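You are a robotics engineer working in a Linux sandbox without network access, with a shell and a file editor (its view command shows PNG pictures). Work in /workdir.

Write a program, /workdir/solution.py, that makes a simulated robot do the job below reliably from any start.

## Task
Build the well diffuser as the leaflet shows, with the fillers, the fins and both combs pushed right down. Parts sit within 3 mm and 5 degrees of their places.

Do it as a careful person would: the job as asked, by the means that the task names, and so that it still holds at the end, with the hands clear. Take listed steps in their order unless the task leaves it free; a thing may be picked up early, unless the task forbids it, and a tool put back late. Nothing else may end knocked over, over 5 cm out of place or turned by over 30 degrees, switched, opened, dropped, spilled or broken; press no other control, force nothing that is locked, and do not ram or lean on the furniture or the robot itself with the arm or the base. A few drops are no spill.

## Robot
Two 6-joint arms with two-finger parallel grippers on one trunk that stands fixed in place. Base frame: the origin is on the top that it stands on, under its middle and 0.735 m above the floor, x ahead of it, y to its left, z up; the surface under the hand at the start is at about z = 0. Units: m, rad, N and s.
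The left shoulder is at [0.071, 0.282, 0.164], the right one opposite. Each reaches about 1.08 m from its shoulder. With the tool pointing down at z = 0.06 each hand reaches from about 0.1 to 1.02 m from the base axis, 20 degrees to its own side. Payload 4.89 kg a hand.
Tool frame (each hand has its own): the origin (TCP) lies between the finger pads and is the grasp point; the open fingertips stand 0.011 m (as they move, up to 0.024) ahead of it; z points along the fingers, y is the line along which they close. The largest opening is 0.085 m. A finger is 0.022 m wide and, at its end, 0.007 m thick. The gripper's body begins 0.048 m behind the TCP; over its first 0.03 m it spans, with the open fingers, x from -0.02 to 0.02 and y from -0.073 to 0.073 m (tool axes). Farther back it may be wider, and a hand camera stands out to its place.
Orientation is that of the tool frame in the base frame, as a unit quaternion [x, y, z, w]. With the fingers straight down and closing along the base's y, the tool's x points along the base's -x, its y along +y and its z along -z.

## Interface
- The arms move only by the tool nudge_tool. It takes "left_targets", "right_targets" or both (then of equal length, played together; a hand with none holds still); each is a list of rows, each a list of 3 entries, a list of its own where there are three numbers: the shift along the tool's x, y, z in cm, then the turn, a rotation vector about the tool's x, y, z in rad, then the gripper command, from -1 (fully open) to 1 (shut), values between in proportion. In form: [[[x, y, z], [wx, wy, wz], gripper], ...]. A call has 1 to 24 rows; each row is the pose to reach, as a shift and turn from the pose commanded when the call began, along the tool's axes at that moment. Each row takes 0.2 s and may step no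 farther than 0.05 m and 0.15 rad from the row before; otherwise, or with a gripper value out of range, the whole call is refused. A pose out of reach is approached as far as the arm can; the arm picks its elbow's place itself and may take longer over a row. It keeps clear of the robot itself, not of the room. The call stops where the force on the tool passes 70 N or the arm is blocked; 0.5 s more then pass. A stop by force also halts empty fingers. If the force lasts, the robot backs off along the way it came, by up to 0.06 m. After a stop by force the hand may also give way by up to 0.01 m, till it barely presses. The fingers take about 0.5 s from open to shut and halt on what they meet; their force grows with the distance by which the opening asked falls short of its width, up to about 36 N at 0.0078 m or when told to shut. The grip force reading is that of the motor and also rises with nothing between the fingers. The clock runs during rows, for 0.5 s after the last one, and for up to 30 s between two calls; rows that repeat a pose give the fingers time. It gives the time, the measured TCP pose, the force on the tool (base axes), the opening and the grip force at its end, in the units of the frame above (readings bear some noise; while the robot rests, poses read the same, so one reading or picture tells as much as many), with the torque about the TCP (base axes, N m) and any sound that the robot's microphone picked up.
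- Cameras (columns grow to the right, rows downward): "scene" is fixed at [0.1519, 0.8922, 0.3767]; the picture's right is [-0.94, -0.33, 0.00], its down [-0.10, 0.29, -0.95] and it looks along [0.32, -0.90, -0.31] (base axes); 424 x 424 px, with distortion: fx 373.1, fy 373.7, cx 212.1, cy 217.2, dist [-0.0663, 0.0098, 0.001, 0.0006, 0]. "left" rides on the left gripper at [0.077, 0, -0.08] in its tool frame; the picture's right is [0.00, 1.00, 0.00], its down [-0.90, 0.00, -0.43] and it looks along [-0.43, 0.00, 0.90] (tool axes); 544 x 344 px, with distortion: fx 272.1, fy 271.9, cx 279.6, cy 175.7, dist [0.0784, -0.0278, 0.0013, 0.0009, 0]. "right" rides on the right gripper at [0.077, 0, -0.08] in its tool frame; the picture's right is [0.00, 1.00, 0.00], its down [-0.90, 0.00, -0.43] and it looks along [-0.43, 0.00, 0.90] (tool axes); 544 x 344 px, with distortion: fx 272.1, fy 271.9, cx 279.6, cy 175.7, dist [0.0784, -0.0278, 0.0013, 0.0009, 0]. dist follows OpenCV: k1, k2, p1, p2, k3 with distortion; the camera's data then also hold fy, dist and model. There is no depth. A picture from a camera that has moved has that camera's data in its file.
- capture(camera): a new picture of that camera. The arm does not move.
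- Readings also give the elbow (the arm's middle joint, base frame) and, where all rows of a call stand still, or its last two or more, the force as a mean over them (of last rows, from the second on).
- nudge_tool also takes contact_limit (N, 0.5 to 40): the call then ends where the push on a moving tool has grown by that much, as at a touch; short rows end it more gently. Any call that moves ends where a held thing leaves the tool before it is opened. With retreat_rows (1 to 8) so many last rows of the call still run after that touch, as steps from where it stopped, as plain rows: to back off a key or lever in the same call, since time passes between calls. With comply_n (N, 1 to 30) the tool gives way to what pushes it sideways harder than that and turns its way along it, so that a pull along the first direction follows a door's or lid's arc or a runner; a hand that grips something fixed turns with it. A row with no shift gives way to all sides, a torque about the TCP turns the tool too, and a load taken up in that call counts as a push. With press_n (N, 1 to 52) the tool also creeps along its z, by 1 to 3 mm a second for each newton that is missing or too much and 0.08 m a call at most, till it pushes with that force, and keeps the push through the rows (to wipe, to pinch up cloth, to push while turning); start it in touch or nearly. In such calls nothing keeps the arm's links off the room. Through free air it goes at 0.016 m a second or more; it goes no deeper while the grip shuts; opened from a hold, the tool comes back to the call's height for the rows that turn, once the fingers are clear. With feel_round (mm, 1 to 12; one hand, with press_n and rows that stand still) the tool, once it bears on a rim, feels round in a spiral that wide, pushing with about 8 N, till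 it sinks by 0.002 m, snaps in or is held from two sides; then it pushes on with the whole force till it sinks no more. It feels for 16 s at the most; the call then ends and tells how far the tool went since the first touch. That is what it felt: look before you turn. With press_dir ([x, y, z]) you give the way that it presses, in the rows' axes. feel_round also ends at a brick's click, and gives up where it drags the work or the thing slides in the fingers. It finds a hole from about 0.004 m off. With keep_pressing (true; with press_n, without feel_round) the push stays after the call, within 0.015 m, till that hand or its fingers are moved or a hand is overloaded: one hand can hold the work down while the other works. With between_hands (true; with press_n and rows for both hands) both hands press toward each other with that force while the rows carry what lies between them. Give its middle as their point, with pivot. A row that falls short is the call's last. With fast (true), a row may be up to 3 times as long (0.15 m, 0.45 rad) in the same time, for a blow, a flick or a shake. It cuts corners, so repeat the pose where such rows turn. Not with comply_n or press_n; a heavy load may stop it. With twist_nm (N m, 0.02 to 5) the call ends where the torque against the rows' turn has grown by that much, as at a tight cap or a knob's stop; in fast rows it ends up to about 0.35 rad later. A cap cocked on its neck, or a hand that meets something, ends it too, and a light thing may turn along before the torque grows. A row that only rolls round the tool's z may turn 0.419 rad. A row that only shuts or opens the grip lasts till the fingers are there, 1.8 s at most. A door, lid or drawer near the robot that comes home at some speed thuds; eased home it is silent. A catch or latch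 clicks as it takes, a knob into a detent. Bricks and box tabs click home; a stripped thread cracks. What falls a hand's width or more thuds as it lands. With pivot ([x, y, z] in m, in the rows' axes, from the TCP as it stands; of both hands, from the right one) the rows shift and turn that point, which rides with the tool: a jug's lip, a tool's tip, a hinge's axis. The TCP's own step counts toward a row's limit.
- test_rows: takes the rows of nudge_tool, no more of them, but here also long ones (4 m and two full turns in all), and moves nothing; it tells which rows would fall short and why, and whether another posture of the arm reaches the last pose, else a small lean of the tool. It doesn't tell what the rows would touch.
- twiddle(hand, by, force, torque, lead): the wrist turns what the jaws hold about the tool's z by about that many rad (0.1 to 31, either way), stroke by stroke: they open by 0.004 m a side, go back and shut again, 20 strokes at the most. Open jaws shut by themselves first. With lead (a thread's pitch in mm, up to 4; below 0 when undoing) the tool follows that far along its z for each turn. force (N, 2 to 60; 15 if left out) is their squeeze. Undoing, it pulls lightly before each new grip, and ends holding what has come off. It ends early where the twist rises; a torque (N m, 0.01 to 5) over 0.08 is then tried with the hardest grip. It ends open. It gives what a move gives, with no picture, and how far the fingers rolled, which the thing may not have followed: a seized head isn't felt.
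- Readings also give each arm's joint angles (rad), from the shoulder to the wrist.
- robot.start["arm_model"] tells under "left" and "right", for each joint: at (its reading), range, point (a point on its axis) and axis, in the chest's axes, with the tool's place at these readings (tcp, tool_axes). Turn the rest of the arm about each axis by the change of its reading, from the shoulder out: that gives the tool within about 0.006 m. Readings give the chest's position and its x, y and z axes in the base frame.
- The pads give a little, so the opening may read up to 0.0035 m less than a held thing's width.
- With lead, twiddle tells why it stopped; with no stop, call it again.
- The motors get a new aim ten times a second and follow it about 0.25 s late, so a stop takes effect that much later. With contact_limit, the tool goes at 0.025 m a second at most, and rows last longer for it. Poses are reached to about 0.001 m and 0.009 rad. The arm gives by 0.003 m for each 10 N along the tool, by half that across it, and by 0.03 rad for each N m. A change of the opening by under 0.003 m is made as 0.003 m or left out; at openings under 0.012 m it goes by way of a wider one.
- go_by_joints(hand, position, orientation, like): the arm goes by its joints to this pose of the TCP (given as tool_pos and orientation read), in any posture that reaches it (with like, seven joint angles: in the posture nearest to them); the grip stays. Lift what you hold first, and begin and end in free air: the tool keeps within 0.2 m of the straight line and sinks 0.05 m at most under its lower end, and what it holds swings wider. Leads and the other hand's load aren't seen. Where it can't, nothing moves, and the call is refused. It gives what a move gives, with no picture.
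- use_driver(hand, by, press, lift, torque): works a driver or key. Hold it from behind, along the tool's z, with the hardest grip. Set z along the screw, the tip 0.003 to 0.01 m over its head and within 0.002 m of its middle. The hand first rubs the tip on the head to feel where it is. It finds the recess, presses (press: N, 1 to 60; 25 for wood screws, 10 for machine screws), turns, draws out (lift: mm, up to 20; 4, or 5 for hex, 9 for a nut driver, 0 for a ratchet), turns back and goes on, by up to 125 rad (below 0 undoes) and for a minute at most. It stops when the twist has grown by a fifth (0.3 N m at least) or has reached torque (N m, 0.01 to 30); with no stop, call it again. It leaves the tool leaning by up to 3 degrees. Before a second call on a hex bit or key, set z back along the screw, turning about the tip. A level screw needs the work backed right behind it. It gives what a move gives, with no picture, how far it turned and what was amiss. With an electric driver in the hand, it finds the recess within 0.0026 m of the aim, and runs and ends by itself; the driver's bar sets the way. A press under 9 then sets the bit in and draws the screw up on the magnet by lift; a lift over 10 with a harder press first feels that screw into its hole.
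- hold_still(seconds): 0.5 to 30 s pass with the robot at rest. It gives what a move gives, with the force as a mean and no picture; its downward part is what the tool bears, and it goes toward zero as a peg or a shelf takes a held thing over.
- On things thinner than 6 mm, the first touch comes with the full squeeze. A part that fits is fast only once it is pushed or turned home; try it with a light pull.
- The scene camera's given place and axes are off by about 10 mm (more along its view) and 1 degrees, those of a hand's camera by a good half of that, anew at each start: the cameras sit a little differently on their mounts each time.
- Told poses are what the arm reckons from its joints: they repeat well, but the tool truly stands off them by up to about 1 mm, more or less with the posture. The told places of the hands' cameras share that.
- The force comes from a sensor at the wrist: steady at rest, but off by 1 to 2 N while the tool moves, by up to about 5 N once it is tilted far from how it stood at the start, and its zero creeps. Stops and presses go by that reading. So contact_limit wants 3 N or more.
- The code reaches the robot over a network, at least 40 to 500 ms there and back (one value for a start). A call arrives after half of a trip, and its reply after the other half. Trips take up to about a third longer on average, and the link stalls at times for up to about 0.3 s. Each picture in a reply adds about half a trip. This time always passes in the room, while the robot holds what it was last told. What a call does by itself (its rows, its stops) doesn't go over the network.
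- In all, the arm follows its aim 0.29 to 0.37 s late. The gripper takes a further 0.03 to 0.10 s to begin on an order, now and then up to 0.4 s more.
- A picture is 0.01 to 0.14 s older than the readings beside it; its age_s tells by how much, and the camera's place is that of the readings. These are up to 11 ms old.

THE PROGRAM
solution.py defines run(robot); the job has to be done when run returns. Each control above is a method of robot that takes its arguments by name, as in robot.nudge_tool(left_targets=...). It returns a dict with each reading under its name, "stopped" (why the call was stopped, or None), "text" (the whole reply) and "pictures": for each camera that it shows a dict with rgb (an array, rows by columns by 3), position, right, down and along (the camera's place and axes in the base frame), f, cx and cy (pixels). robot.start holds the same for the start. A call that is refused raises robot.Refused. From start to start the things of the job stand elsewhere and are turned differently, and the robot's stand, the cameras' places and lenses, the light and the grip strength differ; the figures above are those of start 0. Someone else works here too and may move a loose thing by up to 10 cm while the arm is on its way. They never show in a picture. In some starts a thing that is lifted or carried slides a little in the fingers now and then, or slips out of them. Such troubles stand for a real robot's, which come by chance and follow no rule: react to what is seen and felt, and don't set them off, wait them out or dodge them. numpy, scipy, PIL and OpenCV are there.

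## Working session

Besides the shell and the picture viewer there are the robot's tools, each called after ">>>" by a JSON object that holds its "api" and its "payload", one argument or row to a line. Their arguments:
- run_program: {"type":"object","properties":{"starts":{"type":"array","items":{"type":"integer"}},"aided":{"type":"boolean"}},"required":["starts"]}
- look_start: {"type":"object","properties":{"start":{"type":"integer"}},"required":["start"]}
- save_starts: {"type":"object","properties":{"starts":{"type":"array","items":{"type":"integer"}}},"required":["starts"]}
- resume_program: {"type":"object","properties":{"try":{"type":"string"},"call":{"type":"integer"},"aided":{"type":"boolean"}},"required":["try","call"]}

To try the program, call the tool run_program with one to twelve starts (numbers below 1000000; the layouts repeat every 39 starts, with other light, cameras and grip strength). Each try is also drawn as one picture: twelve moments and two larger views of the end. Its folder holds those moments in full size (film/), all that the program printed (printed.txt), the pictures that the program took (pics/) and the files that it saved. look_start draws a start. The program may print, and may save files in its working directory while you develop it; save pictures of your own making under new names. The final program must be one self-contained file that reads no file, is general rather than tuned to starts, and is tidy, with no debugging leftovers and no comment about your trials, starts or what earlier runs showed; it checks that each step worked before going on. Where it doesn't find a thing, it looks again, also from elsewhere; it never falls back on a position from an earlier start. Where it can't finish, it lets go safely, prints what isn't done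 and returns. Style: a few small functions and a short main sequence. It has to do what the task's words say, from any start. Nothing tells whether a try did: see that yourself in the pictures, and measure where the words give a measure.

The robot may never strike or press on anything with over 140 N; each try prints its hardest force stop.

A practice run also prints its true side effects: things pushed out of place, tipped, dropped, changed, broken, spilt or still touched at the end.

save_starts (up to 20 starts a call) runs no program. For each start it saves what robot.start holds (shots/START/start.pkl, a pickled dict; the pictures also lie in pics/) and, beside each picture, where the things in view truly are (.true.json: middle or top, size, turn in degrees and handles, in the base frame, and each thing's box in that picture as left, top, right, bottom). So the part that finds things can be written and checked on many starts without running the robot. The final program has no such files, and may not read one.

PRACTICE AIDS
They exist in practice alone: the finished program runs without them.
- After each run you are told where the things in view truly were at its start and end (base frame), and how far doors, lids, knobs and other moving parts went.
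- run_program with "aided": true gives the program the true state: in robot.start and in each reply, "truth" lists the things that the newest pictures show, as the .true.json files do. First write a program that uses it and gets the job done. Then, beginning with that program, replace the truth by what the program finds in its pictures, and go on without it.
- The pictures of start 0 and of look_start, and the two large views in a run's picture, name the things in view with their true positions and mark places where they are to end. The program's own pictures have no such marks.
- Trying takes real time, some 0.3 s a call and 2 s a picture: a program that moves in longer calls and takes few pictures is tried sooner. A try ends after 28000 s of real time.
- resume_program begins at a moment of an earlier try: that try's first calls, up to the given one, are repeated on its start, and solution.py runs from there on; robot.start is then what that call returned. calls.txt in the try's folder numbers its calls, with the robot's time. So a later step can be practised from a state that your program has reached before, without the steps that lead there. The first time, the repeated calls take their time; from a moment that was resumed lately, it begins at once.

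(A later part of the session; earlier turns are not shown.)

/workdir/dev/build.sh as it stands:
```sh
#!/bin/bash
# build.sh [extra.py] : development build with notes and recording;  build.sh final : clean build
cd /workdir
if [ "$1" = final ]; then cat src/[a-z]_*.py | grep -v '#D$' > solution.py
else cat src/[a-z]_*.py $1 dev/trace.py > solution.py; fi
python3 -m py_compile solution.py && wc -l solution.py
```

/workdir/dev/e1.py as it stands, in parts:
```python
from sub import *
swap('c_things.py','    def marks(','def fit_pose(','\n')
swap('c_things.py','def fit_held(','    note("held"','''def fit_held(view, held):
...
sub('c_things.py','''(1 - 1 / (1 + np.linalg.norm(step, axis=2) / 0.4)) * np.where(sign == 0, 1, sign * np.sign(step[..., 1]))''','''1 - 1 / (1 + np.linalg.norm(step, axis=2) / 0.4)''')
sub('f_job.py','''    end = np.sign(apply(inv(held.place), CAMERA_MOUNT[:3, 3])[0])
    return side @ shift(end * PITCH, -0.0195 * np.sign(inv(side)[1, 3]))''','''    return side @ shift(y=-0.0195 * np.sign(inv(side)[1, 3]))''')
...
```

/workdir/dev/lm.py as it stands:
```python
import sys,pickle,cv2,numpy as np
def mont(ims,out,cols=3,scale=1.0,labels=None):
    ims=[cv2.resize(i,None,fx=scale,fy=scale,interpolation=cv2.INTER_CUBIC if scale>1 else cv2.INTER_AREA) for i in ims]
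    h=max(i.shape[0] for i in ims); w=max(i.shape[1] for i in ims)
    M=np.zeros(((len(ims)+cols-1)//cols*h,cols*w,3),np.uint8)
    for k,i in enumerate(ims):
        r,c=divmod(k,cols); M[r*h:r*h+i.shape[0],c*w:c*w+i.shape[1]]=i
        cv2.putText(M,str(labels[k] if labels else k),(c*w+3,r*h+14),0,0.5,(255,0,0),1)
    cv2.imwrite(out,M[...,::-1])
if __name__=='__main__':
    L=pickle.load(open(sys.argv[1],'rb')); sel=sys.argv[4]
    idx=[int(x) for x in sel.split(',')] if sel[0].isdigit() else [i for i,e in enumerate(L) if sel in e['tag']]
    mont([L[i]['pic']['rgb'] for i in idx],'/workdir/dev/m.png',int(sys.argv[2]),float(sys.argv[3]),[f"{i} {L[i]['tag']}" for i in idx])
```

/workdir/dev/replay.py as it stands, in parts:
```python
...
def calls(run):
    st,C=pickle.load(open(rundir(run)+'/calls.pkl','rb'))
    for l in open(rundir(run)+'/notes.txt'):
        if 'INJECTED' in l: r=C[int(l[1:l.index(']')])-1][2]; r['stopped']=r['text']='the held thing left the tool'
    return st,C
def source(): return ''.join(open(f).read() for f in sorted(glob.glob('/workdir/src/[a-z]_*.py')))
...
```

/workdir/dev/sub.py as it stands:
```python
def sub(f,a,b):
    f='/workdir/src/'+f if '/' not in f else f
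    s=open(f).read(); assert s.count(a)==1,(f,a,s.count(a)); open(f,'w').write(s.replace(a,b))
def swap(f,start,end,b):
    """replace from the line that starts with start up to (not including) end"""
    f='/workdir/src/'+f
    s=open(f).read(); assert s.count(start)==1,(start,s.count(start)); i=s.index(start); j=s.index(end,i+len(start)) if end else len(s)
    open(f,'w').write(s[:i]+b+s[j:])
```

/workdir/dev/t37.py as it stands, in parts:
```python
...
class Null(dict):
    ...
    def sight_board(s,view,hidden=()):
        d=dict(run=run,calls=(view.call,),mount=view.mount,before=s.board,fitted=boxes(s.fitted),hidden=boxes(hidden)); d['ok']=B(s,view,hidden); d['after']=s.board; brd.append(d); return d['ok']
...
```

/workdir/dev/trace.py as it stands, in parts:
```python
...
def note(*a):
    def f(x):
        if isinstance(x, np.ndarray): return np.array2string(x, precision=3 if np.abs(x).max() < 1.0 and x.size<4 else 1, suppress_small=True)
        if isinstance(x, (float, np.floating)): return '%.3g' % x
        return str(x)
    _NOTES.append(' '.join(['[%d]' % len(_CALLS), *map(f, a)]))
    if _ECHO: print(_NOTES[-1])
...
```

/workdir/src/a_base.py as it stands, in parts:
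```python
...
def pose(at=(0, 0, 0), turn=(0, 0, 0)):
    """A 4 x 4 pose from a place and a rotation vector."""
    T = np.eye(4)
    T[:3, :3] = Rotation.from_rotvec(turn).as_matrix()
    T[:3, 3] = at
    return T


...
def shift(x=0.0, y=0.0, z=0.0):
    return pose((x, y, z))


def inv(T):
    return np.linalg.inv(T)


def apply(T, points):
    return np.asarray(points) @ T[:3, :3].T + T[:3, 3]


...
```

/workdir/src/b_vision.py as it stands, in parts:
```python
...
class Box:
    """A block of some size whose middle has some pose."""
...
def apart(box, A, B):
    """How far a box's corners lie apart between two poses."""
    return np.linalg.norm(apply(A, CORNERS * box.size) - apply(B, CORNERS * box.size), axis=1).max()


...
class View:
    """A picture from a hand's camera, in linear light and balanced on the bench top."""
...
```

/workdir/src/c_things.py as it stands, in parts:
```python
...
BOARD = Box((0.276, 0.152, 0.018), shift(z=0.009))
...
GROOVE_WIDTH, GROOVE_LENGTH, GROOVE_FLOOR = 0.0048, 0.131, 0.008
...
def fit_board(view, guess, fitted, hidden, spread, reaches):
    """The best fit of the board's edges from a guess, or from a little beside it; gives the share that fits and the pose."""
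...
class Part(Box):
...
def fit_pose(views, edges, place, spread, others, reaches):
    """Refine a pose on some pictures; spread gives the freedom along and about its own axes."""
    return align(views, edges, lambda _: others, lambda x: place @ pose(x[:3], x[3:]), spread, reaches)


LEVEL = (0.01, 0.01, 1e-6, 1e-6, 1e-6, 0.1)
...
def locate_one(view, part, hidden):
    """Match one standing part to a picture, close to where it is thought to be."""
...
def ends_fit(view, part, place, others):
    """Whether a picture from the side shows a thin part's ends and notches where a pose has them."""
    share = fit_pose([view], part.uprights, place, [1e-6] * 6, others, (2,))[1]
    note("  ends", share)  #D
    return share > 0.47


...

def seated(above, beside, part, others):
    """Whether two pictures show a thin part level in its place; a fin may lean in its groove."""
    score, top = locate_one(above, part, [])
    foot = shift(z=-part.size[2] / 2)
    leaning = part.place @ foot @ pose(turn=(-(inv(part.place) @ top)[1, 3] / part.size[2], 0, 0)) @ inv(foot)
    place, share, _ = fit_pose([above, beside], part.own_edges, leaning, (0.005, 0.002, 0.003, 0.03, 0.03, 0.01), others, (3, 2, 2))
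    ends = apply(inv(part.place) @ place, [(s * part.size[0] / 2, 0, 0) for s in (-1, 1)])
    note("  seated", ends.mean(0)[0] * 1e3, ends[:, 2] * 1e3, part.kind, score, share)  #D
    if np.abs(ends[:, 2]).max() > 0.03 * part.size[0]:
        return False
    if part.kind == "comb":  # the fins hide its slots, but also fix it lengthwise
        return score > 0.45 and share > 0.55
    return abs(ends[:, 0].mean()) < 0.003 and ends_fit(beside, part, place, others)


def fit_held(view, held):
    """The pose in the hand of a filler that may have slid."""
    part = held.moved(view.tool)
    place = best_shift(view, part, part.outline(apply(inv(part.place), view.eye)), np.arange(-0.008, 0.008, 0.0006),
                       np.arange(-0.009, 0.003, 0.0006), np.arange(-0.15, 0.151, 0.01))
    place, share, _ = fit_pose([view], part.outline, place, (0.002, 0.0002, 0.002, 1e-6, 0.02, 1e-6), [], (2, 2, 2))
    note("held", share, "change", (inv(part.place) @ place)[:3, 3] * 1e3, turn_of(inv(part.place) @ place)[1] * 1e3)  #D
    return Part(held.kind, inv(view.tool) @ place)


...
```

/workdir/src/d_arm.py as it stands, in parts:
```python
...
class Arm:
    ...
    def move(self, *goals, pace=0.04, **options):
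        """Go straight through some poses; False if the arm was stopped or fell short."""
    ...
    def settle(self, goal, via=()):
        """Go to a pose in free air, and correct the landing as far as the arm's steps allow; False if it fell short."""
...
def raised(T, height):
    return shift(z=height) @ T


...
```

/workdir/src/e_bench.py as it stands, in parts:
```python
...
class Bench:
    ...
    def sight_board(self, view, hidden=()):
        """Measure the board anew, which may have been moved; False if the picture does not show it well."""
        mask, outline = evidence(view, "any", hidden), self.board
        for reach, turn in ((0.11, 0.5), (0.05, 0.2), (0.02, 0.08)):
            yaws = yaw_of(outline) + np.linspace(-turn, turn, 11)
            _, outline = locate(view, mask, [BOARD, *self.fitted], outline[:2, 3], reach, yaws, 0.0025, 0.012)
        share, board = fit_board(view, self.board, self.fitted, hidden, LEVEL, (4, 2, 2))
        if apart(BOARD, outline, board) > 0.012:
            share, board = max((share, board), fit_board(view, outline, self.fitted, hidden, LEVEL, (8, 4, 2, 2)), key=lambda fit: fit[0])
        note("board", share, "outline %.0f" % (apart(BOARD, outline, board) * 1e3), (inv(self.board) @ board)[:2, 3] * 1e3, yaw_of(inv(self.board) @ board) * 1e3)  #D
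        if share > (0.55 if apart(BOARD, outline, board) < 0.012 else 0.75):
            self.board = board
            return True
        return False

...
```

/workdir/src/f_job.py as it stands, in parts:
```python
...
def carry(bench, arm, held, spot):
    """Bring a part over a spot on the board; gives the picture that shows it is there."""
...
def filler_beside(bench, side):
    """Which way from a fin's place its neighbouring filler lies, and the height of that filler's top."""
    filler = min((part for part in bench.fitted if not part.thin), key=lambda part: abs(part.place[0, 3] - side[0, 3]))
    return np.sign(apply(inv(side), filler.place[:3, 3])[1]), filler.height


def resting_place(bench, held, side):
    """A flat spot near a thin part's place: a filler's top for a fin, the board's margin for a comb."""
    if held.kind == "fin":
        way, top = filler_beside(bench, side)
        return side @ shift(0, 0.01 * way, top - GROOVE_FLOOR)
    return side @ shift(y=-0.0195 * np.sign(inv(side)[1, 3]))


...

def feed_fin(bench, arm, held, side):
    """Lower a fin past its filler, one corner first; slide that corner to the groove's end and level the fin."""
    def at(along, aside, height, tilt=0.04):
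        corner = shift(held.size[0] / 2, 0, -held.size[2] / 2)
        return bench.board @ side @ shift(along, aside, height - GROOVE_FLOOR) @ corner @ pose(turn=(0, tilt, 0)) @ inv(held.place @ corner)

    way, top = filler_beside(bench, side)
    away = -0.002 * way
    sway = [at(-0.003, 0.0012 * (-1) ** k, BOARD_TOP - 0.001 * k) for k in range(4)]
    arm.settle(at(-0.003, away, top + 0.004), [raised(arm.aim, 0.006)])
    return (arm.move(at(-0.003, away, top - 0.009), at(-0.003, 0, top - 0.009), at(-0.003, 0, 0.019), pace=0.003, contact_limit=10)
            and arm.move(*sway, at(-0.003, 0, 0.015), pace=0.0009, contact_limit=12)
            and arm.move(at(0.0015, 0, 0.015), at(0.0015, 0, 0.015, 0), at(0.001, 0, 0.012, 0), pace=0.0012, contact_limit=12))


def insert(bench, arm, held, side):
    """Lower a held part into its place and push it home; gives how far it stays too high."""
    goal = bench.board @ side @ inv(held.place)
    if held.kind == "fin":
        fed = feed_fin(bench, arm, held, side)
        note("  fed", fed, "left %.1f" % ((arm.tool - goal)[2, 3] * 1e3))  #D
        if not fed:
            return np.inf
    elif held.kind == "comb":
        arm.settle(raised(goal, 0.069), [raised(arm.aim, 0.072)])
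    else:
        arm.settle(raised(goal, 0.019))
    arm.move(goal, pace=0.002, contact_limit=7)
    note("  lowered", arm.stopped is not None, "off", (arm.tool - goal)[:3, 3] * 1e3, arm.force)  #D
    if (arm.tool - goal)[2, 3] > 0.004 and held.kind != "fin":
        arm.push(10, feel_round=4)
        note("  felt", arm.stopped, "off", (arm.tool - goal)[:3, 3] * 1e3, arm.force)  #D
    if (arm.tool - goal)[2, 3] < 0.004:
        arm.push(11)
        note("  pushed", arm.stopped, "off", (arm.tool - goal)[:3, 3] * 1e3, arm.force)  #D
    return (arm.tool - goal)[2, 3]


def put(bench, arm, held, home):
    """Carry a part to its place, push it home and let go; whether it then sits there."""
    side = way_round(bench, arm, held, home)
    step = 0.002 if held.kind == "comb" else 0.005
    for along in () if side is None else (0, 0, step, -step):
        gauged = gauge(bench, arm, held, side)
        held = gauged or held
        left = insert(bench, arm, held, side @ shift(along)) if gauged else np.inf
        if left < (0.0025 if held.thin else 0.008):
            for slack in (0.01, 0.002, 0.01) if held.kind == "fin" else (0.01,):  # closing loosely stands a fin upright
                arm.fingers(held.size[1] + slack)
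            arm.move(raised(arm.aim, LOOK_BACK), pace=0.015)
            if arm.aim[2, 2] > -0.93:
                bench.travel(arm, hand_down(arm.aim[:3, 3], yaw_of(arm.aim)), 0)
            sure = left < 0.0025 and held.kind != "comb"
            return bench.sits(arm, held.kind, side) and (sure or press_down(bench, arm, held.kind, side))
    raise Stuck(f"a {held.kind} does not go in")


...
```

```bash
cd /workdir/dev && cat > t38.py <<'EOF'
from replay import *
ns={}; exec(compile(source(),'sol','exec'),ns); globals().update({k:v for k,v in ns.items() if not k.startswith('__')})
ns['note']=lambda *a:None
def unbox(B): return [Part(k,p) if k else Box(s,p) for k,s,p in B]
def load(k):
    for f in sorted(glob.glob('seat/*.pkl')):
        for r in pickle.load(open(f,'rb'))[k]:
            yield r,[View(p,r['mount'],w) for p,w in r['pics']]
if __name__=='__main__':
  for r,(above,beside) in load(0):
    if r['kind']!='fin': continue
    part=Part('fin',r['place']); others=unbox(r['others'])
    score, top = locate_one(above, part, [])
    foot = shift(z=-part.size[2] / 2)
    leaning = part.place @ foot @ pose(turn=(-(inv(part.place) @ top)[1, 3] / part.size[2], 0, 0)) @ inv(foot)
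    out=[]
    for s in (0,1,-1):
        g=leaning@pose((0.001*s,0,0.005*abs(s)),(0,-0.077*s,0))
        place, share, _ = fit_pose([above, beside], part.own_edges, g, (0.005, 0.002, 0.003, 0.03, 0.03, 0.01), others, (3, 2, 2))
        ends = apply(inv(part.place) @ place, [(s * part.size[0] / 2, 0, 0) for s in (-1, 1)])*1e3
        out.append('%.2f x%5.1f z%5.1f %5.1f'%(share,ends[:,0].mean(),*ends[:,2]))
    print(r['run'][-3:],r['calls'],' | '.join(out))
EOF
time python3 t38.py
```

```text
103 (277, 280) 0.82 x -1.0 z  0.6  -0.8 | 0.69 x  1.1 z -0.9   3.0 | 0.82 x -1.0 z  0.7  -0.8
103 (320, 323) 0.82 x -0.2 z  0.4  -0.6 | 0.66 x  2.0 z -1.5   9.0 | 0.64 x -0.8 z  7.8   3.2
103 (361, 364) 0.85 x -0.4 z  0.5  -1.2 | 0.83 x -0.0 z  7.5   7.5 | 0.76 x -0.4 z  8.7   6.8
103 (402, 405) 0.88 x  0.7 z  0.3  -1.2 | 0.83 x  0.7 z  8.5   6.9 | 0.82 x  0.6 z  8.5   6.9
103 (444, 447) 0.82 x  0.7 z  0.8  -0.9 | 0.65 x  2.6 z  3.0  10.2 | 0.74 x  0.0 z  4.4  -1.0
103 (485, 488) 0.78 x  0.2 z -0.1  -0.2 | 0.63 x  3.1 z -2.0  12.2 | 0.67 x -0.4 z  6.5   2.4
103 (540, 543) 0.84 x -0.4 z  0.7  -1.4 | 0.69 x  2.3 z -1.4   9.4 | 0.82 x -0.3 z  9.0   6.7
103 (585, 588) 0.79 x  1.0 z -0.4  -1.1 | 0.66 x  3.1 z -1.0   9.9 | 0.66 x  0.3 z  6.6   1.5
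108 (223, 226) 0.84 x -2.1 z -0.7  -2.0 | 0.57 x  1.4 z -3.4   7.5 | 0.82 x -2.1 z -0.7  -2.1
108 (268, 271) 0.76 x -0.2 z  0.6  -0.6 | 0.58 x  2.1 z -2.5   8.9 | 0.75 x -0.3 z  0.8  -0.7
108 (311, 314) 0.79 x -0.1 z  0.4  -1.4 | 0.70 x  0.4 z  6.1   7.7 | 0.66 x -0.8 z  8.8   5.7
108 (351, 354) 0.87 x  0.6 z  0.8  -0.4 | 0.61 x  2.1 z -1.3   6.0 | 0.67 x -0.1 z  3.5  -1.0
108 (395, 398) 0.82 x  0.0 z  0.5  -0.5 | 0.73 x  0.4 z  6.4   8.2 | 0.64 x -0.8 z  4.3  -0.7
108 (438, 441) 0.81 x  0.3 z -0.4   0.6 | 0.68 x  0.2 z  6.9   8.4 | 0.75 x -1.1 z  2.3  -1.5
108 (480, 483) 0.79 x -1.1 z  1.3  -1.0 | 0.59 x  2.0 z -2.1  10.0 | 0.79 x -1.1 z  1.3  -0.9
108 (527, 530) 0.75 x -0.7 z  1.4  -1.0 | 0.57 x  2.1 z -1.7   8.4 | 0.75 x -0.7 z  1.8  -1.0
112 (209, 212) 0.85 x -1.0 z  1.0  -0.6 | 0.84 x -0.9 z  0.8  -0.5 | 0.85 x -1.0 z  1.0  -0.6
112 (250, 253) 0.85 x -0.3 z  0.5   1.3 | 0.69 x  1.9 z -1.5  10.1 | 0.85 x -0.3 z  0.3   1.2
112 (289, 292) 0.84 x -0.3 z  0.4  -0.3 | 0.67 x  2.2 z -1.8  10.4 | 0.84 x -0.3 z  0.5  -0.4
112 (334, 337) 0.86 x -0.1 z -0.0  -0.5 | 0.67 x  2.7 z -2.3  11.5 | 0.78 x -0.2 z  8.2   7.4
112 (389, 392) 0.83 x  0.3 z -0.8  -1.4 | 0.66 x  3.6 z -3.1  12.5 | 0.80 x  0.3 z  7.8   7.2
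112 (433, 436) 0.83 x  0.8 z  0.4   0.4 | 0.67 x  3.5 z -1.9  11.8 | 0.75 x  0.7 z  9.1   8.3
112 (476, 479) 0.82 x  0.4 z  0.1   0.0 | 0.67 x  3.2 z -2.2  11.2 | 0.76 x  0.4 z  8.8   7.9
112 (517, 520) 0.82 x -0.1 z  0.2  -0.0 | 0.62 x  2.9 z -1.9  11.6 | 0.83 x -0.0 z  0.2  -0.0
115 (211, 214) 0.77 x -0.4 z  0.4  -0.8 | 0.56 x  1.3 z  1.5   9.2 | 0.61 x -2.3 z  9.0  -2.8
115 (253, 256) 0.78 x  1.3 z -0.6   0.7 | 0.76 x  1.2 z -0.6   0.7 | 0.57 x -1.2 z 10.2  -2.7
115 (297, 300) 0.81 x -0.3 z  0.8  -0.8 | 0.55 x  1.5 z  1.2   9.9 | 0.57 x -2.4 z 10.4  -3.6
115 (338, 341) 0.78 x -0.5 z -0.4   0.9 | 0.77 x -0.4 z -0.5   1.0 | 0.56 x -3.7 z 11.6  -4.5
115 (377, 380) 0.77 x  1.5 z -0.6   0.8 | 0.80 x -0.5 z -0.4   0.9 | 0.54 x -2.5 z 10.6  -2.5
115 (427, 430) 0.82 x -2.3 z -0.9  -1.4 | 0.58 x  1.9 z -3.9  10.9 | 0.73 x -2.1 z  9.8   6.4
115 (475, 478) 0.76 x -0.3 z  0.5   0.6 | 0.52 x  1.9 z -2.1  10.3 | 0.75 x -1.1 z  1.3  -1.0
115 (519, 522) 0.79 x  0.3 z  0.1   0.5 | 0.80 x  0.6 z -0.2   1.1 | 0.54 x -3.1 z 12.0  -3.3
116 (206, 209) 0.79 x -0.3 z  0.1   1.5 | 0.79 x -0.3 z  0.1   1.5 | 0.82 x -2.3 z  1.0   0.4
116 (248, 251) 0.79 x -0.9 z  0.6  -1.3 | 0.61 x  2.1 z -2.6  12.3 | 0.70 x -1.3 z  1.6  -1.7
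116 (292, 295) 0.84 x -0.5 z  0.3  -0.3 | 0.62 x  2.0 z -4.1   7.8 | 0.84 x -0.5 z  0.4  -0.3
116 (336, 339) 0.92 x  0.9 z -0.7   0.1 | 0.64 x  3.0 z -2.7  10.4 | 0.63 x -1.1 z  9.4  -1.0
116 (381, 384) 0.90 x  0.8 z -0.8   0.8 | 0.78 x  0.6 z  7.8   9.2 | 0.80 x  0.3 z  0.7  -0.3
116 (426, 429) 0.87 x -0.2 z -0.0   0.5 | 0.88 x -0.2 z -0.0   0.6 | 0.85 x -0.2 z  0.1   0.5
116 (470, 473) 0.75 x  0.1 z -0.6   0.9 | 0.54 x  2.5 z -2.8  11.3 | 0.63 x -1.4 z  3.3  -0.9
116 (512, 515) 0.80 x  0.1 z -0.7   0.2 | 0.63 x  2.3 z -2.6  10.9 | 0.69 x -0.0 z  0.5   0.9
119 (239, 242) 0.94 x -0.4 z  0.1   0.5 | 0.93 x -0.4 z  0.1   0.5 | 0.94 x -0.4 z  0.1   0.5
119 (290, 293) 0.85 x  0.6 z -0.5   1.4 | 0.85 x  0.4 z -0.8   1.7 | 0.59 x -4.0 z 11.7  -2.3
119 (339, 342) 0.89 x  1.1 z  0.1   1.3 | 0.65 x  2.4 z -1.4  10.9 | 0.60 x -1.8 z 10.9  -3.1
119 (388, 391) 0.87 x  0.3 z -0.4   0.2 | 0.63 x  1.8 z -0.8  12.0 | 0.59 x -1.7 z  9.9  -2.5
119 (440, 443) 0.62 x -1.1 z  4.4   0.7 | 0.91 x  2.3 z -0.2  11.6 | 0.72 x  1.0 z  2.4   9.9
119 (440, 448) 0.67 x  0.2 z  1.7  -0.1 | 0.92 x  2.5 z -0.6  11.1 | 0.65 x -0.7 z  5.4  -0.8
119 (499, 502) 0.88 x -0.2 z -0.7   1.3 | 0.89 x -0.1 z -0.7   1.5 | 0.61 x -3.8 z 10.8  -3.7
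119 (550, 553) 0.84 x  0.2 z -0.8   0.5 | 0.65 x  1.5 z -0.5  11.9 | 0.63 x -3.2 z 10.6  -3.4
119 (603, 606) 0.88 x -0.5 z -0.3   0.7 | 0.88 x -0.5 z -0.3   0.7 | 0.62 x -3.1 z 10.1  -1.7
120 (259, 262) 0.84 x -0.5 z  0.1   0.3 | 0.84 x -0.5 z  0.1   0.3 | 0.61 x -2.8 z  5.6  -3.0
120 (353, 356) 0.88 x -0.6 z -0.1  -0.4 | 0.66 x  2.3 z -1.6  11.2 | 0.74 x -0.9 z  9.4   6.8
120 (402, 405) 0.87 x -0.5 z  0.3  -0.3 | 0.61 x  2.8 z -2.4  10.9 | 0.65 x -1.9 z  6.1  -1.2
120 (449, 452) 0.89 x -0.1 z  0.7  -0.0 | 0.75 x  0.8 z  6.7  10.0 | 0.80 x -0.5 z  1.7  -0.5
120 (496, 499) 0.90 x -0.4 z  0.1   0.3 | 0.62 x  3.5 z -4.9  11.8 | 0.82 x -0.7 z  0.7   0.0
120 (542, 545) 0.86 x -0.2 z -0.0  -0.0 | 0.59 x  4.0 z -5.8  11.7 | 0.85 x -0.3 z  0.3  -0.2
120 (623, 626) 0.84 x -0.8 z  0.4   0.5 | 0.80 x -0.6 z -0.1   1.3 | 0.62 x -3.4 z 10.6  -1.2
120 (665, 668) 0.58 x  0.2 z -0.6   0.4 | 0.56 x -0.3 z  7.7   8.7 | 0.49 x -5.0 z 17.2  -2.1
122 (225, 228) 0.88 x -0.6 z  0.4  -0.5 | 0.60 x  2.0 z -3.4   8.4 | 0.90 x -0.6 z  0.4  -0.5
122 (266, 269) 0.82 x -0.6 z  0.9  -0.8 | 0.66 x  1.8 z -1.8   9.4 | 0.58 x -1.4 z 11.3   1.6
122 (309, 312) 0.86 x -0.9 z  1.1  -1.4 | 0.66 x  2.3 z -2.7  10.7 | 0.65 x -1.9 z 12.4   0.2
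122 (350, 353) 0.85 x -0.1 z  1.1  -1.2 | 0.63 x  2.4 z -1.6   9.2 | 0.68 x -0.2 z  9.7   6.1
122 (392, 395) 0.83 x  0.1 z  0.7  -0.9 | 0.64 x  2.9 z -2.8  10.6 | 0.64 x -0.3 z  5.1   1.1
122 (432, 435) 0.81 x  0.6 z  0.1  -0.1 | 0.61 x  3.3 z -2.6  10.6 | 0.73 x  0.7 z  1.7   2.1
122 (476, 479) 0.80 x  0.0 z  0.8  -0.1 | 0.60 x  2.3 z -1.0  10.6 | 0.65 x -0.2 z  3.8   2.2
122 (516, 519) 0.77 x -0.0 z  0.5   0.0 | 0.57 x  1.4 z  3.4  10.4 | 0.66 x  0.1 z  8.9   8.1
real	0m26.535s
user	0m25.943s
sys	0m0.510s
```

```bash
cd /workdir/dev && cat > /tmp/e.py <<'EOF'
from sub import *
swap('c_things.py','def seated(','def fit_held(','''def seated(above, beside, part, others):
    """Whether two pictures show a thin part level in its place; a fin may lean in its groove, but not perch on its end."""
    def fit(pitch):
        guess = leaning @ pose((0, 0, abs(pitch) * part.size[0] / 2), (0, pitch, 0))
        return fit_pose([above, beside], part.own_edges, guess, (0.005, 0.002, 0.003, 0.03, 0.03, 0.01), others, (3, 2, 2))

    score, top = locate_one(above, part, [])
    foot = shift(z=-part.size[2] / 2)
    leaning = part.place @ foot @ pose(turn=(-(inv(part.place) @ top)[1, 3] / part.size[2], 0, 0)) @ inv(foot)
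    place, share, _ = fit(0)
    ends = apply(inv(part.place) @ place, [(s * part.size[0] / 2, 0, 0) for s in (-1, 1)])
    note("  seated", ends.mean(0)[0] * 1e3, ends[:, 2] * 1e3, part.kind, score, share)  #D
    if np.abs(ends[:, 2]).max() > 0.03 * part.size[0]:
        return False
    if part.kind == "comb":  # the fins hide its slots, but also fix it lengthwise
        return score > 0.45 and share > 0.55
    perched = any(fit(pitch)[1] > share + 0.1 for pitch in (-0.077, 0.077))
    return not perched and abs(ends[:, 0].mean()) < 0.003 and ends_fit(beside, part, place, others)


''')
swap('f_job.py','def feed_fin(','    way, top = filler_beside(bench, side)\n    away','''def feed_fin(bench, arm, held, side):
    """Lower a fin past its filler, the corner nearer to the hand first; slide that to the groove's end and level the fin."""
    def at(along, aside, height, tilt=0.04):
        place = bench.board @ side @ shift(end * along, aside, height - GROOVE_FLOOR) @ corner @ pose(turn=(0, end * tilt, 0))
        return place @ inv(held.place @ corner)

    end = np.copysign(1, inv(held.place)[0, 3])
    corner = shift(end * held.size[0] / 2, 0, -held.size[2] / 2)
''')
sub('f_job.py','''    step = 0.002 if held.kind == "comb" else 0.005
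''','''    step = 0.002 if held.kind == "comb" else 0.005
    overhang = held.size[0] / 2 - abs(inv(held.place)[0, 3])  # the shorter it is, the less a raised far end lifts the hand
''')
sub('f_job.py','if left < (0.0025 if held.thin else 0.008):','if left < (min(0.05 * overhang, 0.0025) if held.thin else 0.008):')
sub('e_bench.py','if apart(BOARD, outline, board) > 0.012:\n            share','if apart(BOARD, outline, board) > 0.012 or share < 0.7:\n            share')
EOF
python3 /tmp/e.py 2>&1 || PYTHONPATH=. python3 /tmp/e.py; grep -l 'pushed.* 3\.8\]' ../runs/0{48,49,58}*/notes.txt; python3 -c "
from replay import *
for run,a,b in (('049_start103',510,521),('058_start120',322,336)):
  C=calls(run)[1]
  for i in range(a,b): 
    n,k,r=C[i-1]
    if n=='nudge_tool': print(i,{a:b for a,b in k.items() if 'targets' not in a and a!='press_dir'},r['left_tool_pos'],r['left_orientation'],r['left_ft_force'],r['left_torque'],(r['stopped'] or '')[:30])
"; awk -F'[][]' '$2>=495 && $2<=545' ../runs/049_start103/notes.txt | sed 's/  */ /g'; awk -F'[][]' '$2>=311 && $2<=358' ../runs/058_start120/notes.txt | sed 's/  */ /g'
```

```text
Traceback (most recent call last):
  File "/tmp/e.py", line 1, in <module>
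    from sub import *
ModuleNotFoundError: No module named 'sub'
../runs/048_start69/notes.txt
../runs/049_start103/notes.txt
../runs/058_start105/notes.txt
../runs/058_start117/notes.txt
../runs/058_start118/notes.txt
510 {} [0.3133, 0.1037, 0.1733] [0.557, 0.831, 0.001, -0.002] [0.2, 0.5, 0.3] [-0.05, 0.08, 0.03] 
512 {'contact_limit': 6} [0.3137, 0.1041, 0.1198] [0.557, 0.831, 0.0, -0.001] [-0.2, 1.0, 1.3] [-0.17, -0.01, 0.04] stopped in row 16 (left hand):
513 {'press_n': 12} [0.3139, 0.1041, 0.1197] [0.557, 0.831, 0.001, 0.001] [-0.3, 0.6, 10.9] [-0.17, 0.07, 0.03] 
514 {} [0.3136, 0.1043, 0.1198] [0.557, 0.831, 0.001, 0.001] [0.5, -0.2, 3.3] [-0.16, -0.05, 0.04] 
516 {} [0.3039, 0.1006, 0.1254] [0.557, 0.83, -0.011, 0.013] [0.5, 0.9, 0.5] [-0.12, 0.14, 0.02] 
517 {'contact_limit': 10} [0.3055, 0.1013, 0.0993] [0.557, 0.83, -0.011, 0.013] [0.3, 0.9, 0.4] [-0.1, 0.09, 0.03] 
518 {'contact_limit': 12} [0.3056, 0.1014, 0.0949] [0.558, 0.83, -0.009, 0.014] [1.6, 2.0, 0.3] [-0.02, 0.02, -0.02] 
519 {'contact_limit': 12} [0.3051, 0.1024, 0.0954] [0.558, 0.83, -0.001, 0.002] [0.8, 0.8, 2.0] [-0.1, 0.05, 0.04] stopped in row 11 (left hand):
520 {} [0.3152, 0.1043, 0.1735] [0.558, 0.83, 0.0, -0.002] [0.1, 1.0, 0.1] [-0.12, 0.05, 0.02] 
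324 {} [0.2058, 0.1159, 0.1943] [-0.46, 0.888, -0.002, -0.001] [0.7, 0.0, -0.9] [0.02, 0.12, -0.01] 
325 {} [0.1646, 0.0061, 0.1733] [0.037, 0.999, 0.001, -0.001] [0.2, -0.3, -0.3] [0.06, 0.04, 0.01] 
327 {'contact_limit': 6} [0.1649, 0.0056, 0.1191] [0.037, 0.999, 0.001, -0.001] [-0.1, -0.2, 1.1] [0.04, -0.01, 0.01] stopped in row 16 (left hand):
328 {'press_n': 12} [0.1651, 0.0056, 0.119] [0.037, 0.999, 0.0, 0.0] [-1.0, 0.2, 11.0] [0.05, 0.04, 0.02] 
329 {} [0.1652, 0.0061, 0.1191] [0.037, 0.999, -0.001, -0.001] [-0.1, -1.4, 3.1] [-0.03, 0.04, -0.01] 
331 {} [0.1649, 0.0186, 0.1248] [0.032, 0.999, 0.001, 0.017] [0.0, -0.4, -0.7] [0.06, -0.01, -0.02] 
332 {'contact_limit': 10} [0.1648, 0.0162, 0.0974] [0.032, 0.999, 0.001, 0.017] [0.3, -0.1, 0.1] [0.04, 0.05, -0.02] 
333 {'contact_limit': 12} [0.1651, 0.0171, 0.0938] [0.029, 0.999, -0.002, 0.017] [0.4, -0.5, -0.3] [0.01, 0.06, -0.01] 
334 {'contact_limit': 12} [0.1634, 0.0164, 0.0932] [0.031, 1.0, -0.002, 0.003] [0.1, -0.2, -0.6] [0.05, 0.02, 0.0] stopped in row 11 (left hand):
335 {} [0.1654, 0.0058, 0.1734] [0.031, 1.0, 0.0, -0.005] [-0.4, 0.3, -0.4] [-0.03, -0.03, 0.01] 
[500] part fin 0.75 0.853 [0.2 0.1 2.9] [-0.515 0.273] -2.41
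[500] ends 0.84
[505] pinch True [-0.676 -0.748 -0.354] [-0.1 1.1 0.7]
[506] gripped 0.0038
[511] board 0.748 outline 2 [-0.12 0.231] -0.419
[514] push 10.9 -> [ 0.5 -0.2 3.3] [-0.3 0.2 0.1]
[514] rested [-1.4 -0.3 0.3] [-2.8 -0.8 2. ] [ 0.5 -0.2 3.3]
[515] board 0.7 outline 5 [ 0.039 -0.065] -1.26
[519] fed False left 9.6
[521] board 0.739 outline 2 [0.249 0.962] 5.22
[524] push 10.8 -> [0.6 1.3 3.4] [-0.5 -0.4 0.1]
[524] rested [ 0.189 -0.017 -0.021] [-2.7 5.5 -0.2] [0.6 1.3 3.4]
[525] board 0.727 outline 3 [-0.326 -0.201] -1.01
[532] fed True left 4.5
[533] lowered True off [ 0.181 0.779 -0.095] [0.3 1.1 1.2]
[535] push 10.8 -> [0.7 0.4 0.5] [ 0. -0.3 0.1]
[535] pushed False off [ 0.481 0.279 -0.295] [0.7 0.4 0.5]
[540] leans []
[540] board 0.752 outline 2 [0.157 0.321] 3.15
[545] seated -0.383 [ 0.7 -1.4] fin 0.763 0.843
[545] ends 0.941
[311] stray? 0.867 0.074 0 [0.287 0.369 0.045] [-0.001 0.002 1. ]
[311] stray? 0.595 0.0903 0 [0.294 0.37 0.045] [-0.001 0.004 1. ]
[311] stray? 0.598 0.0902 0 [0.294 0.37 0.045] [-0. 0.003 1. ]
[311] stray? 0.595 0.0902 0 [0.294 0.37 0.045] [-0. 0.003 1. ]
[311] stray? 0.591 0.0902 0 [0.294 0.37 0.045] [-0. 0.004 1. ]
[311] stray? 0.584 0.0118 0 [0.272 0.366 0.045] [0.002 0.004 1. ]
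[311] stray? 0.517 0.0298 0 [0.307 0.373 0.045] [ 0.008 -0.001 1. ]
[311] stray? 0.616 0.0922 0 [0.279 0.367 0.045] [0.003 0.006 1. ]
[311] stray? 0.583 0.0903 0 [0.294 0.37 0.045] [-0.001 0.004 1. ]
[311] stray? 0.867 0.074 0 [0.287 0.369 0.045] [-0.001 0.002 1. ]
[311] stray? 0.869 0.074 0 [0.287 0.369 0.045] [-0.001 0.002 1. ]
[311] stray? 0.865 0.0739 0 [0.287 0.369 0.045] [-0.001 0.002 1. ]
[311] cuts [2.97, 0.14]
[311] stray 0.906 [0.287 0.369 0.045] [-0.001 0.002 1. ]
[315] == fin left at [0.287 0.369 0.045] grip 0 [ 0.016 -0. 0.041] -1.22e-16
[319] pinch True [-0.494 -0.071 0.346] [0.3 0. 0. ]
[320] gripped 0.0041
[326] board 0.807 outline 3 [-0.265 0.004] 1.83
[329] push 11 -> [-0.1 -1.4 3.1] [0.1 0.5 0.1]
[329] rested [0.074 0.053 0.156] [ 2.1 -0.8 7.1] [-0.1 -1.4 3.1]
[330] board 0.844 outline 3 [-0.031 0.309] 0.624
[334] fed False left 8.2
[336] board 0.838 outline 2 [-0.189 0.372] -3.97
[339] push 10.8 -> [ 1.1 -0.1 3.5] [-0.6 -0.1 0. ]
[339] rested [-0.047 -0.197 -0.283] [ 0.4 9.7 -0.3] [ 1.1 -0.1 3.5]
[340] board 0.763 outline 3 [-0.11 0.223] -1.71
[345] fed True left 4.8
[346] lowered True off [ 0.097 -0.038 0.623] [-0.6 -0.4 -0.1]
[348] push 11 -> [-0.6 -1.9 0.8] [-0.2 0.4 0.3]
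[348] pushed False off [ 0.397 0.562 -0.377] [-0.6 -1.9 0.8]
[353] leans []
[353] board 0.821 outline 1 [0.199 0.306] -1.21
[358] seated -0.63 [-0.096 -0.432] fin 0.746 0.882
[358] ends 0.87
```

```bash
cd /workdir && grep -n "perched\|overhang\|copysign\|share < 0.7" src/*.py | cut -c1-120; grep -E 'pushed.*off \[[^]]* 3\.8\]' runs/0{48,49,58}*/notes.txt | sed 's/  */ /g'; grep -E -A14 'pushed.*off \[[^]]* 3\.8\]' runs/048_start69/notes.txt | sed 's/  */ /g'
```

```text
src/c_things.py:255:    perched = any(fit(pitch)[1] > share + 0.1 for pitch in (-0.077, 0.077))
src/c_things.py:256:    return not perched and abs(ends[:, 0].mean()) < 0.003 and ends_fit(beside, part, place, others)
src/e_bench.py:263:        if apart(BOARD, outline, board) > 0.012 or share < 0.7:
src/f_job.py:279:    end = np.copysign(1, inv(held.place)[0, 3])
src/f_job.py:317:    overhang = held.size[0] / 2 - abs(inv(held.place)[0, 3])  # the shorter it is, the less a raised fa
src/f_job.py:322:        if left < (min(0.05 * overhang, 0.0025) if held.thin else 0.008):
runs/058_start118/notes.txt:[351] pushed False off [-0.5 0.8 3.8] [ 0.9 -0.6 3.3]
```

```bash
cd /workdir/dev && cat > /tmp/e.py <<'EOF'
from sub import *
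swap('f_job.py','    goal = bench.board @ side @ inv(held.place)\n    if held.kind == "fin":','    arm.move(goal, pace=0.002','''    if held.kind == "comb":
        carry(bench, arm, held, side)
    goal = bench.board @ side @ inv(held.place)
    if held.kind != "fin":
        arm.settle(raised(goal, 0.069 if held.thin else 0.019))
    elif not feed_fin(bench, arm, held, side):
        note("  fed False", "left %.1f" % ((arm.tool - goal)[2, 3] * 1e3))  #D
        return np.inf
''')
EOF
PYTHONPATH=. python3 /tmp/e.py; cat > t39.py <<'EOF'
from t38 import *
class B(Bench):
    def __init__(s): pass
for r,(view,) in load(1):
    b=B(); b.board=r['before']; b.fitted=unbox(r['fitted']); N=[]
    ns['note']=lambda *a:N.append(a)
    share,_=fit_board(view,b.board,b.fitted,unbox(r['hidden']),LEVEL,(4,2,2))
    if share<0.72:
        ok=b.sight_board(view,unbox(r['hidden']))
        print(r['run'][-3:],r['calls'],len(b.fitted),len(r['hidden']),'%.2f -> %.2f'%(share,N[-1][1]),N[-1][2],r['ok'],ok,'moved %.1f, from old %.1f'%(apart(BOARD,r['before'],b.board)*1e3,apart(BOARD,r['after'],b.board)*1e3))
EOF
time python3 t39.py
```

```text
103 (305,) 6 1 0.69 -> 0.69 outline 5 True True moved 0.3, from old 0.0
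103 (320,) 6 1 0.69 -> 0.69 outline 3 True True moved 0.3, from old 0.0
103 (344,) 7 1 0.66 -> 0.66 outline 0 True True moved 0.4, from old 0.0
103 (348,) 7 1 0.61 -> 0.62 outline 0 True True moved 0.4, from old 0.0
103 (361,) 7 1 0.70 -> 0.70 outline 0 True True moved 0.3, from old 0.0
103 (385,) 8 1 0.69 -> 0.69 outline 0 True True moved 0.1, from old 0.0
103 (389,) 8 1 0.58 -> 0.58 outline 3 True True moved 0.2, from old 0.0
103 (431,) 9 1 0.72 -> 0.72 outline 0 True True moved 0.2, from old 0.0
103 (515,) 11 1 0.70 -> 0.71 outline 5 True True moved 0.3, from old 0.0
103 (566,) 12 1 0.71 -> 0.71 outline 2 True True moved 0.3, from old 0.0
103 (570,) 12 1 0.67 -> 0.68 outline 3 True True moved 0.5, from old 0.0
108 (253,) 6 1 0.70 -> 0.71 outline 3 True True moved 0.2, from old 0.0
108 (527,) 12 1 0.69 -> 0.69 outline 0 True True moved 0.4, from old 0.0
112 (277,) 7 1 0.65 -> 0.65 outline 0 True True moved 0.5, from old 0.0
112 (289,) 7 1 0.68 -> 0.68 outline 3 True True moved 0.3, from old 0.0
112 (319,) 8 1 0.69 -> 0.69 outline 2 True True moved 0.7, from old 0.0
112 (462,) 11 1 0.69 -> 0.69 outline 5 True True moved 0.4, from old 0.0
112 (504,) 12 1 0.70 -> 0.70 outline 4 True True moved 0.4, from old 0.0
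116 (499,) 12 1 0.67 -> 0.68 outline 2 True True moved 0.6, from old 0.0
119 (538,) 11 1 0.65 -> 0.65 outline 3 True True moved 0.5, from old 0.0
119 (586,) 12 1 0.72 -> 0.72 outline 1 True True moved 0.7, from old 0.0
119 (590,) 12 1 0.64 -> 0.64 outline 4 True True moved 0.6, from old 0.0
119 (603,) 12 1 0.70 -> 0.70 outline 1 True True moved 0.7, from old 0.0
119 (643,) 13 1 0.52 -> 0.52 outline 5 False False moved 0.0, from old 0.0
119 (651,) 13 1 0.63 -> 0.63 outline 4 True True moved 1.0, from old 0.0
119 (656,) 13 1 0.66 -> 0.66 outline 5 True True moved 0.8, from old 0.0
120 (711,) 13 1 0.57 -> 0.86 outline 2 True True moved 9.8, from old 7.1
120 (747,) 14 1 0.52 -> 0.80 outline 2 False True moved 7.4, from old 7.4
real	1m36.567s
user	1m34.583s
sys	0m0.947s
```

```bash
cd /workdir && dev/build.sh
```

```text
1666 solution.py
```

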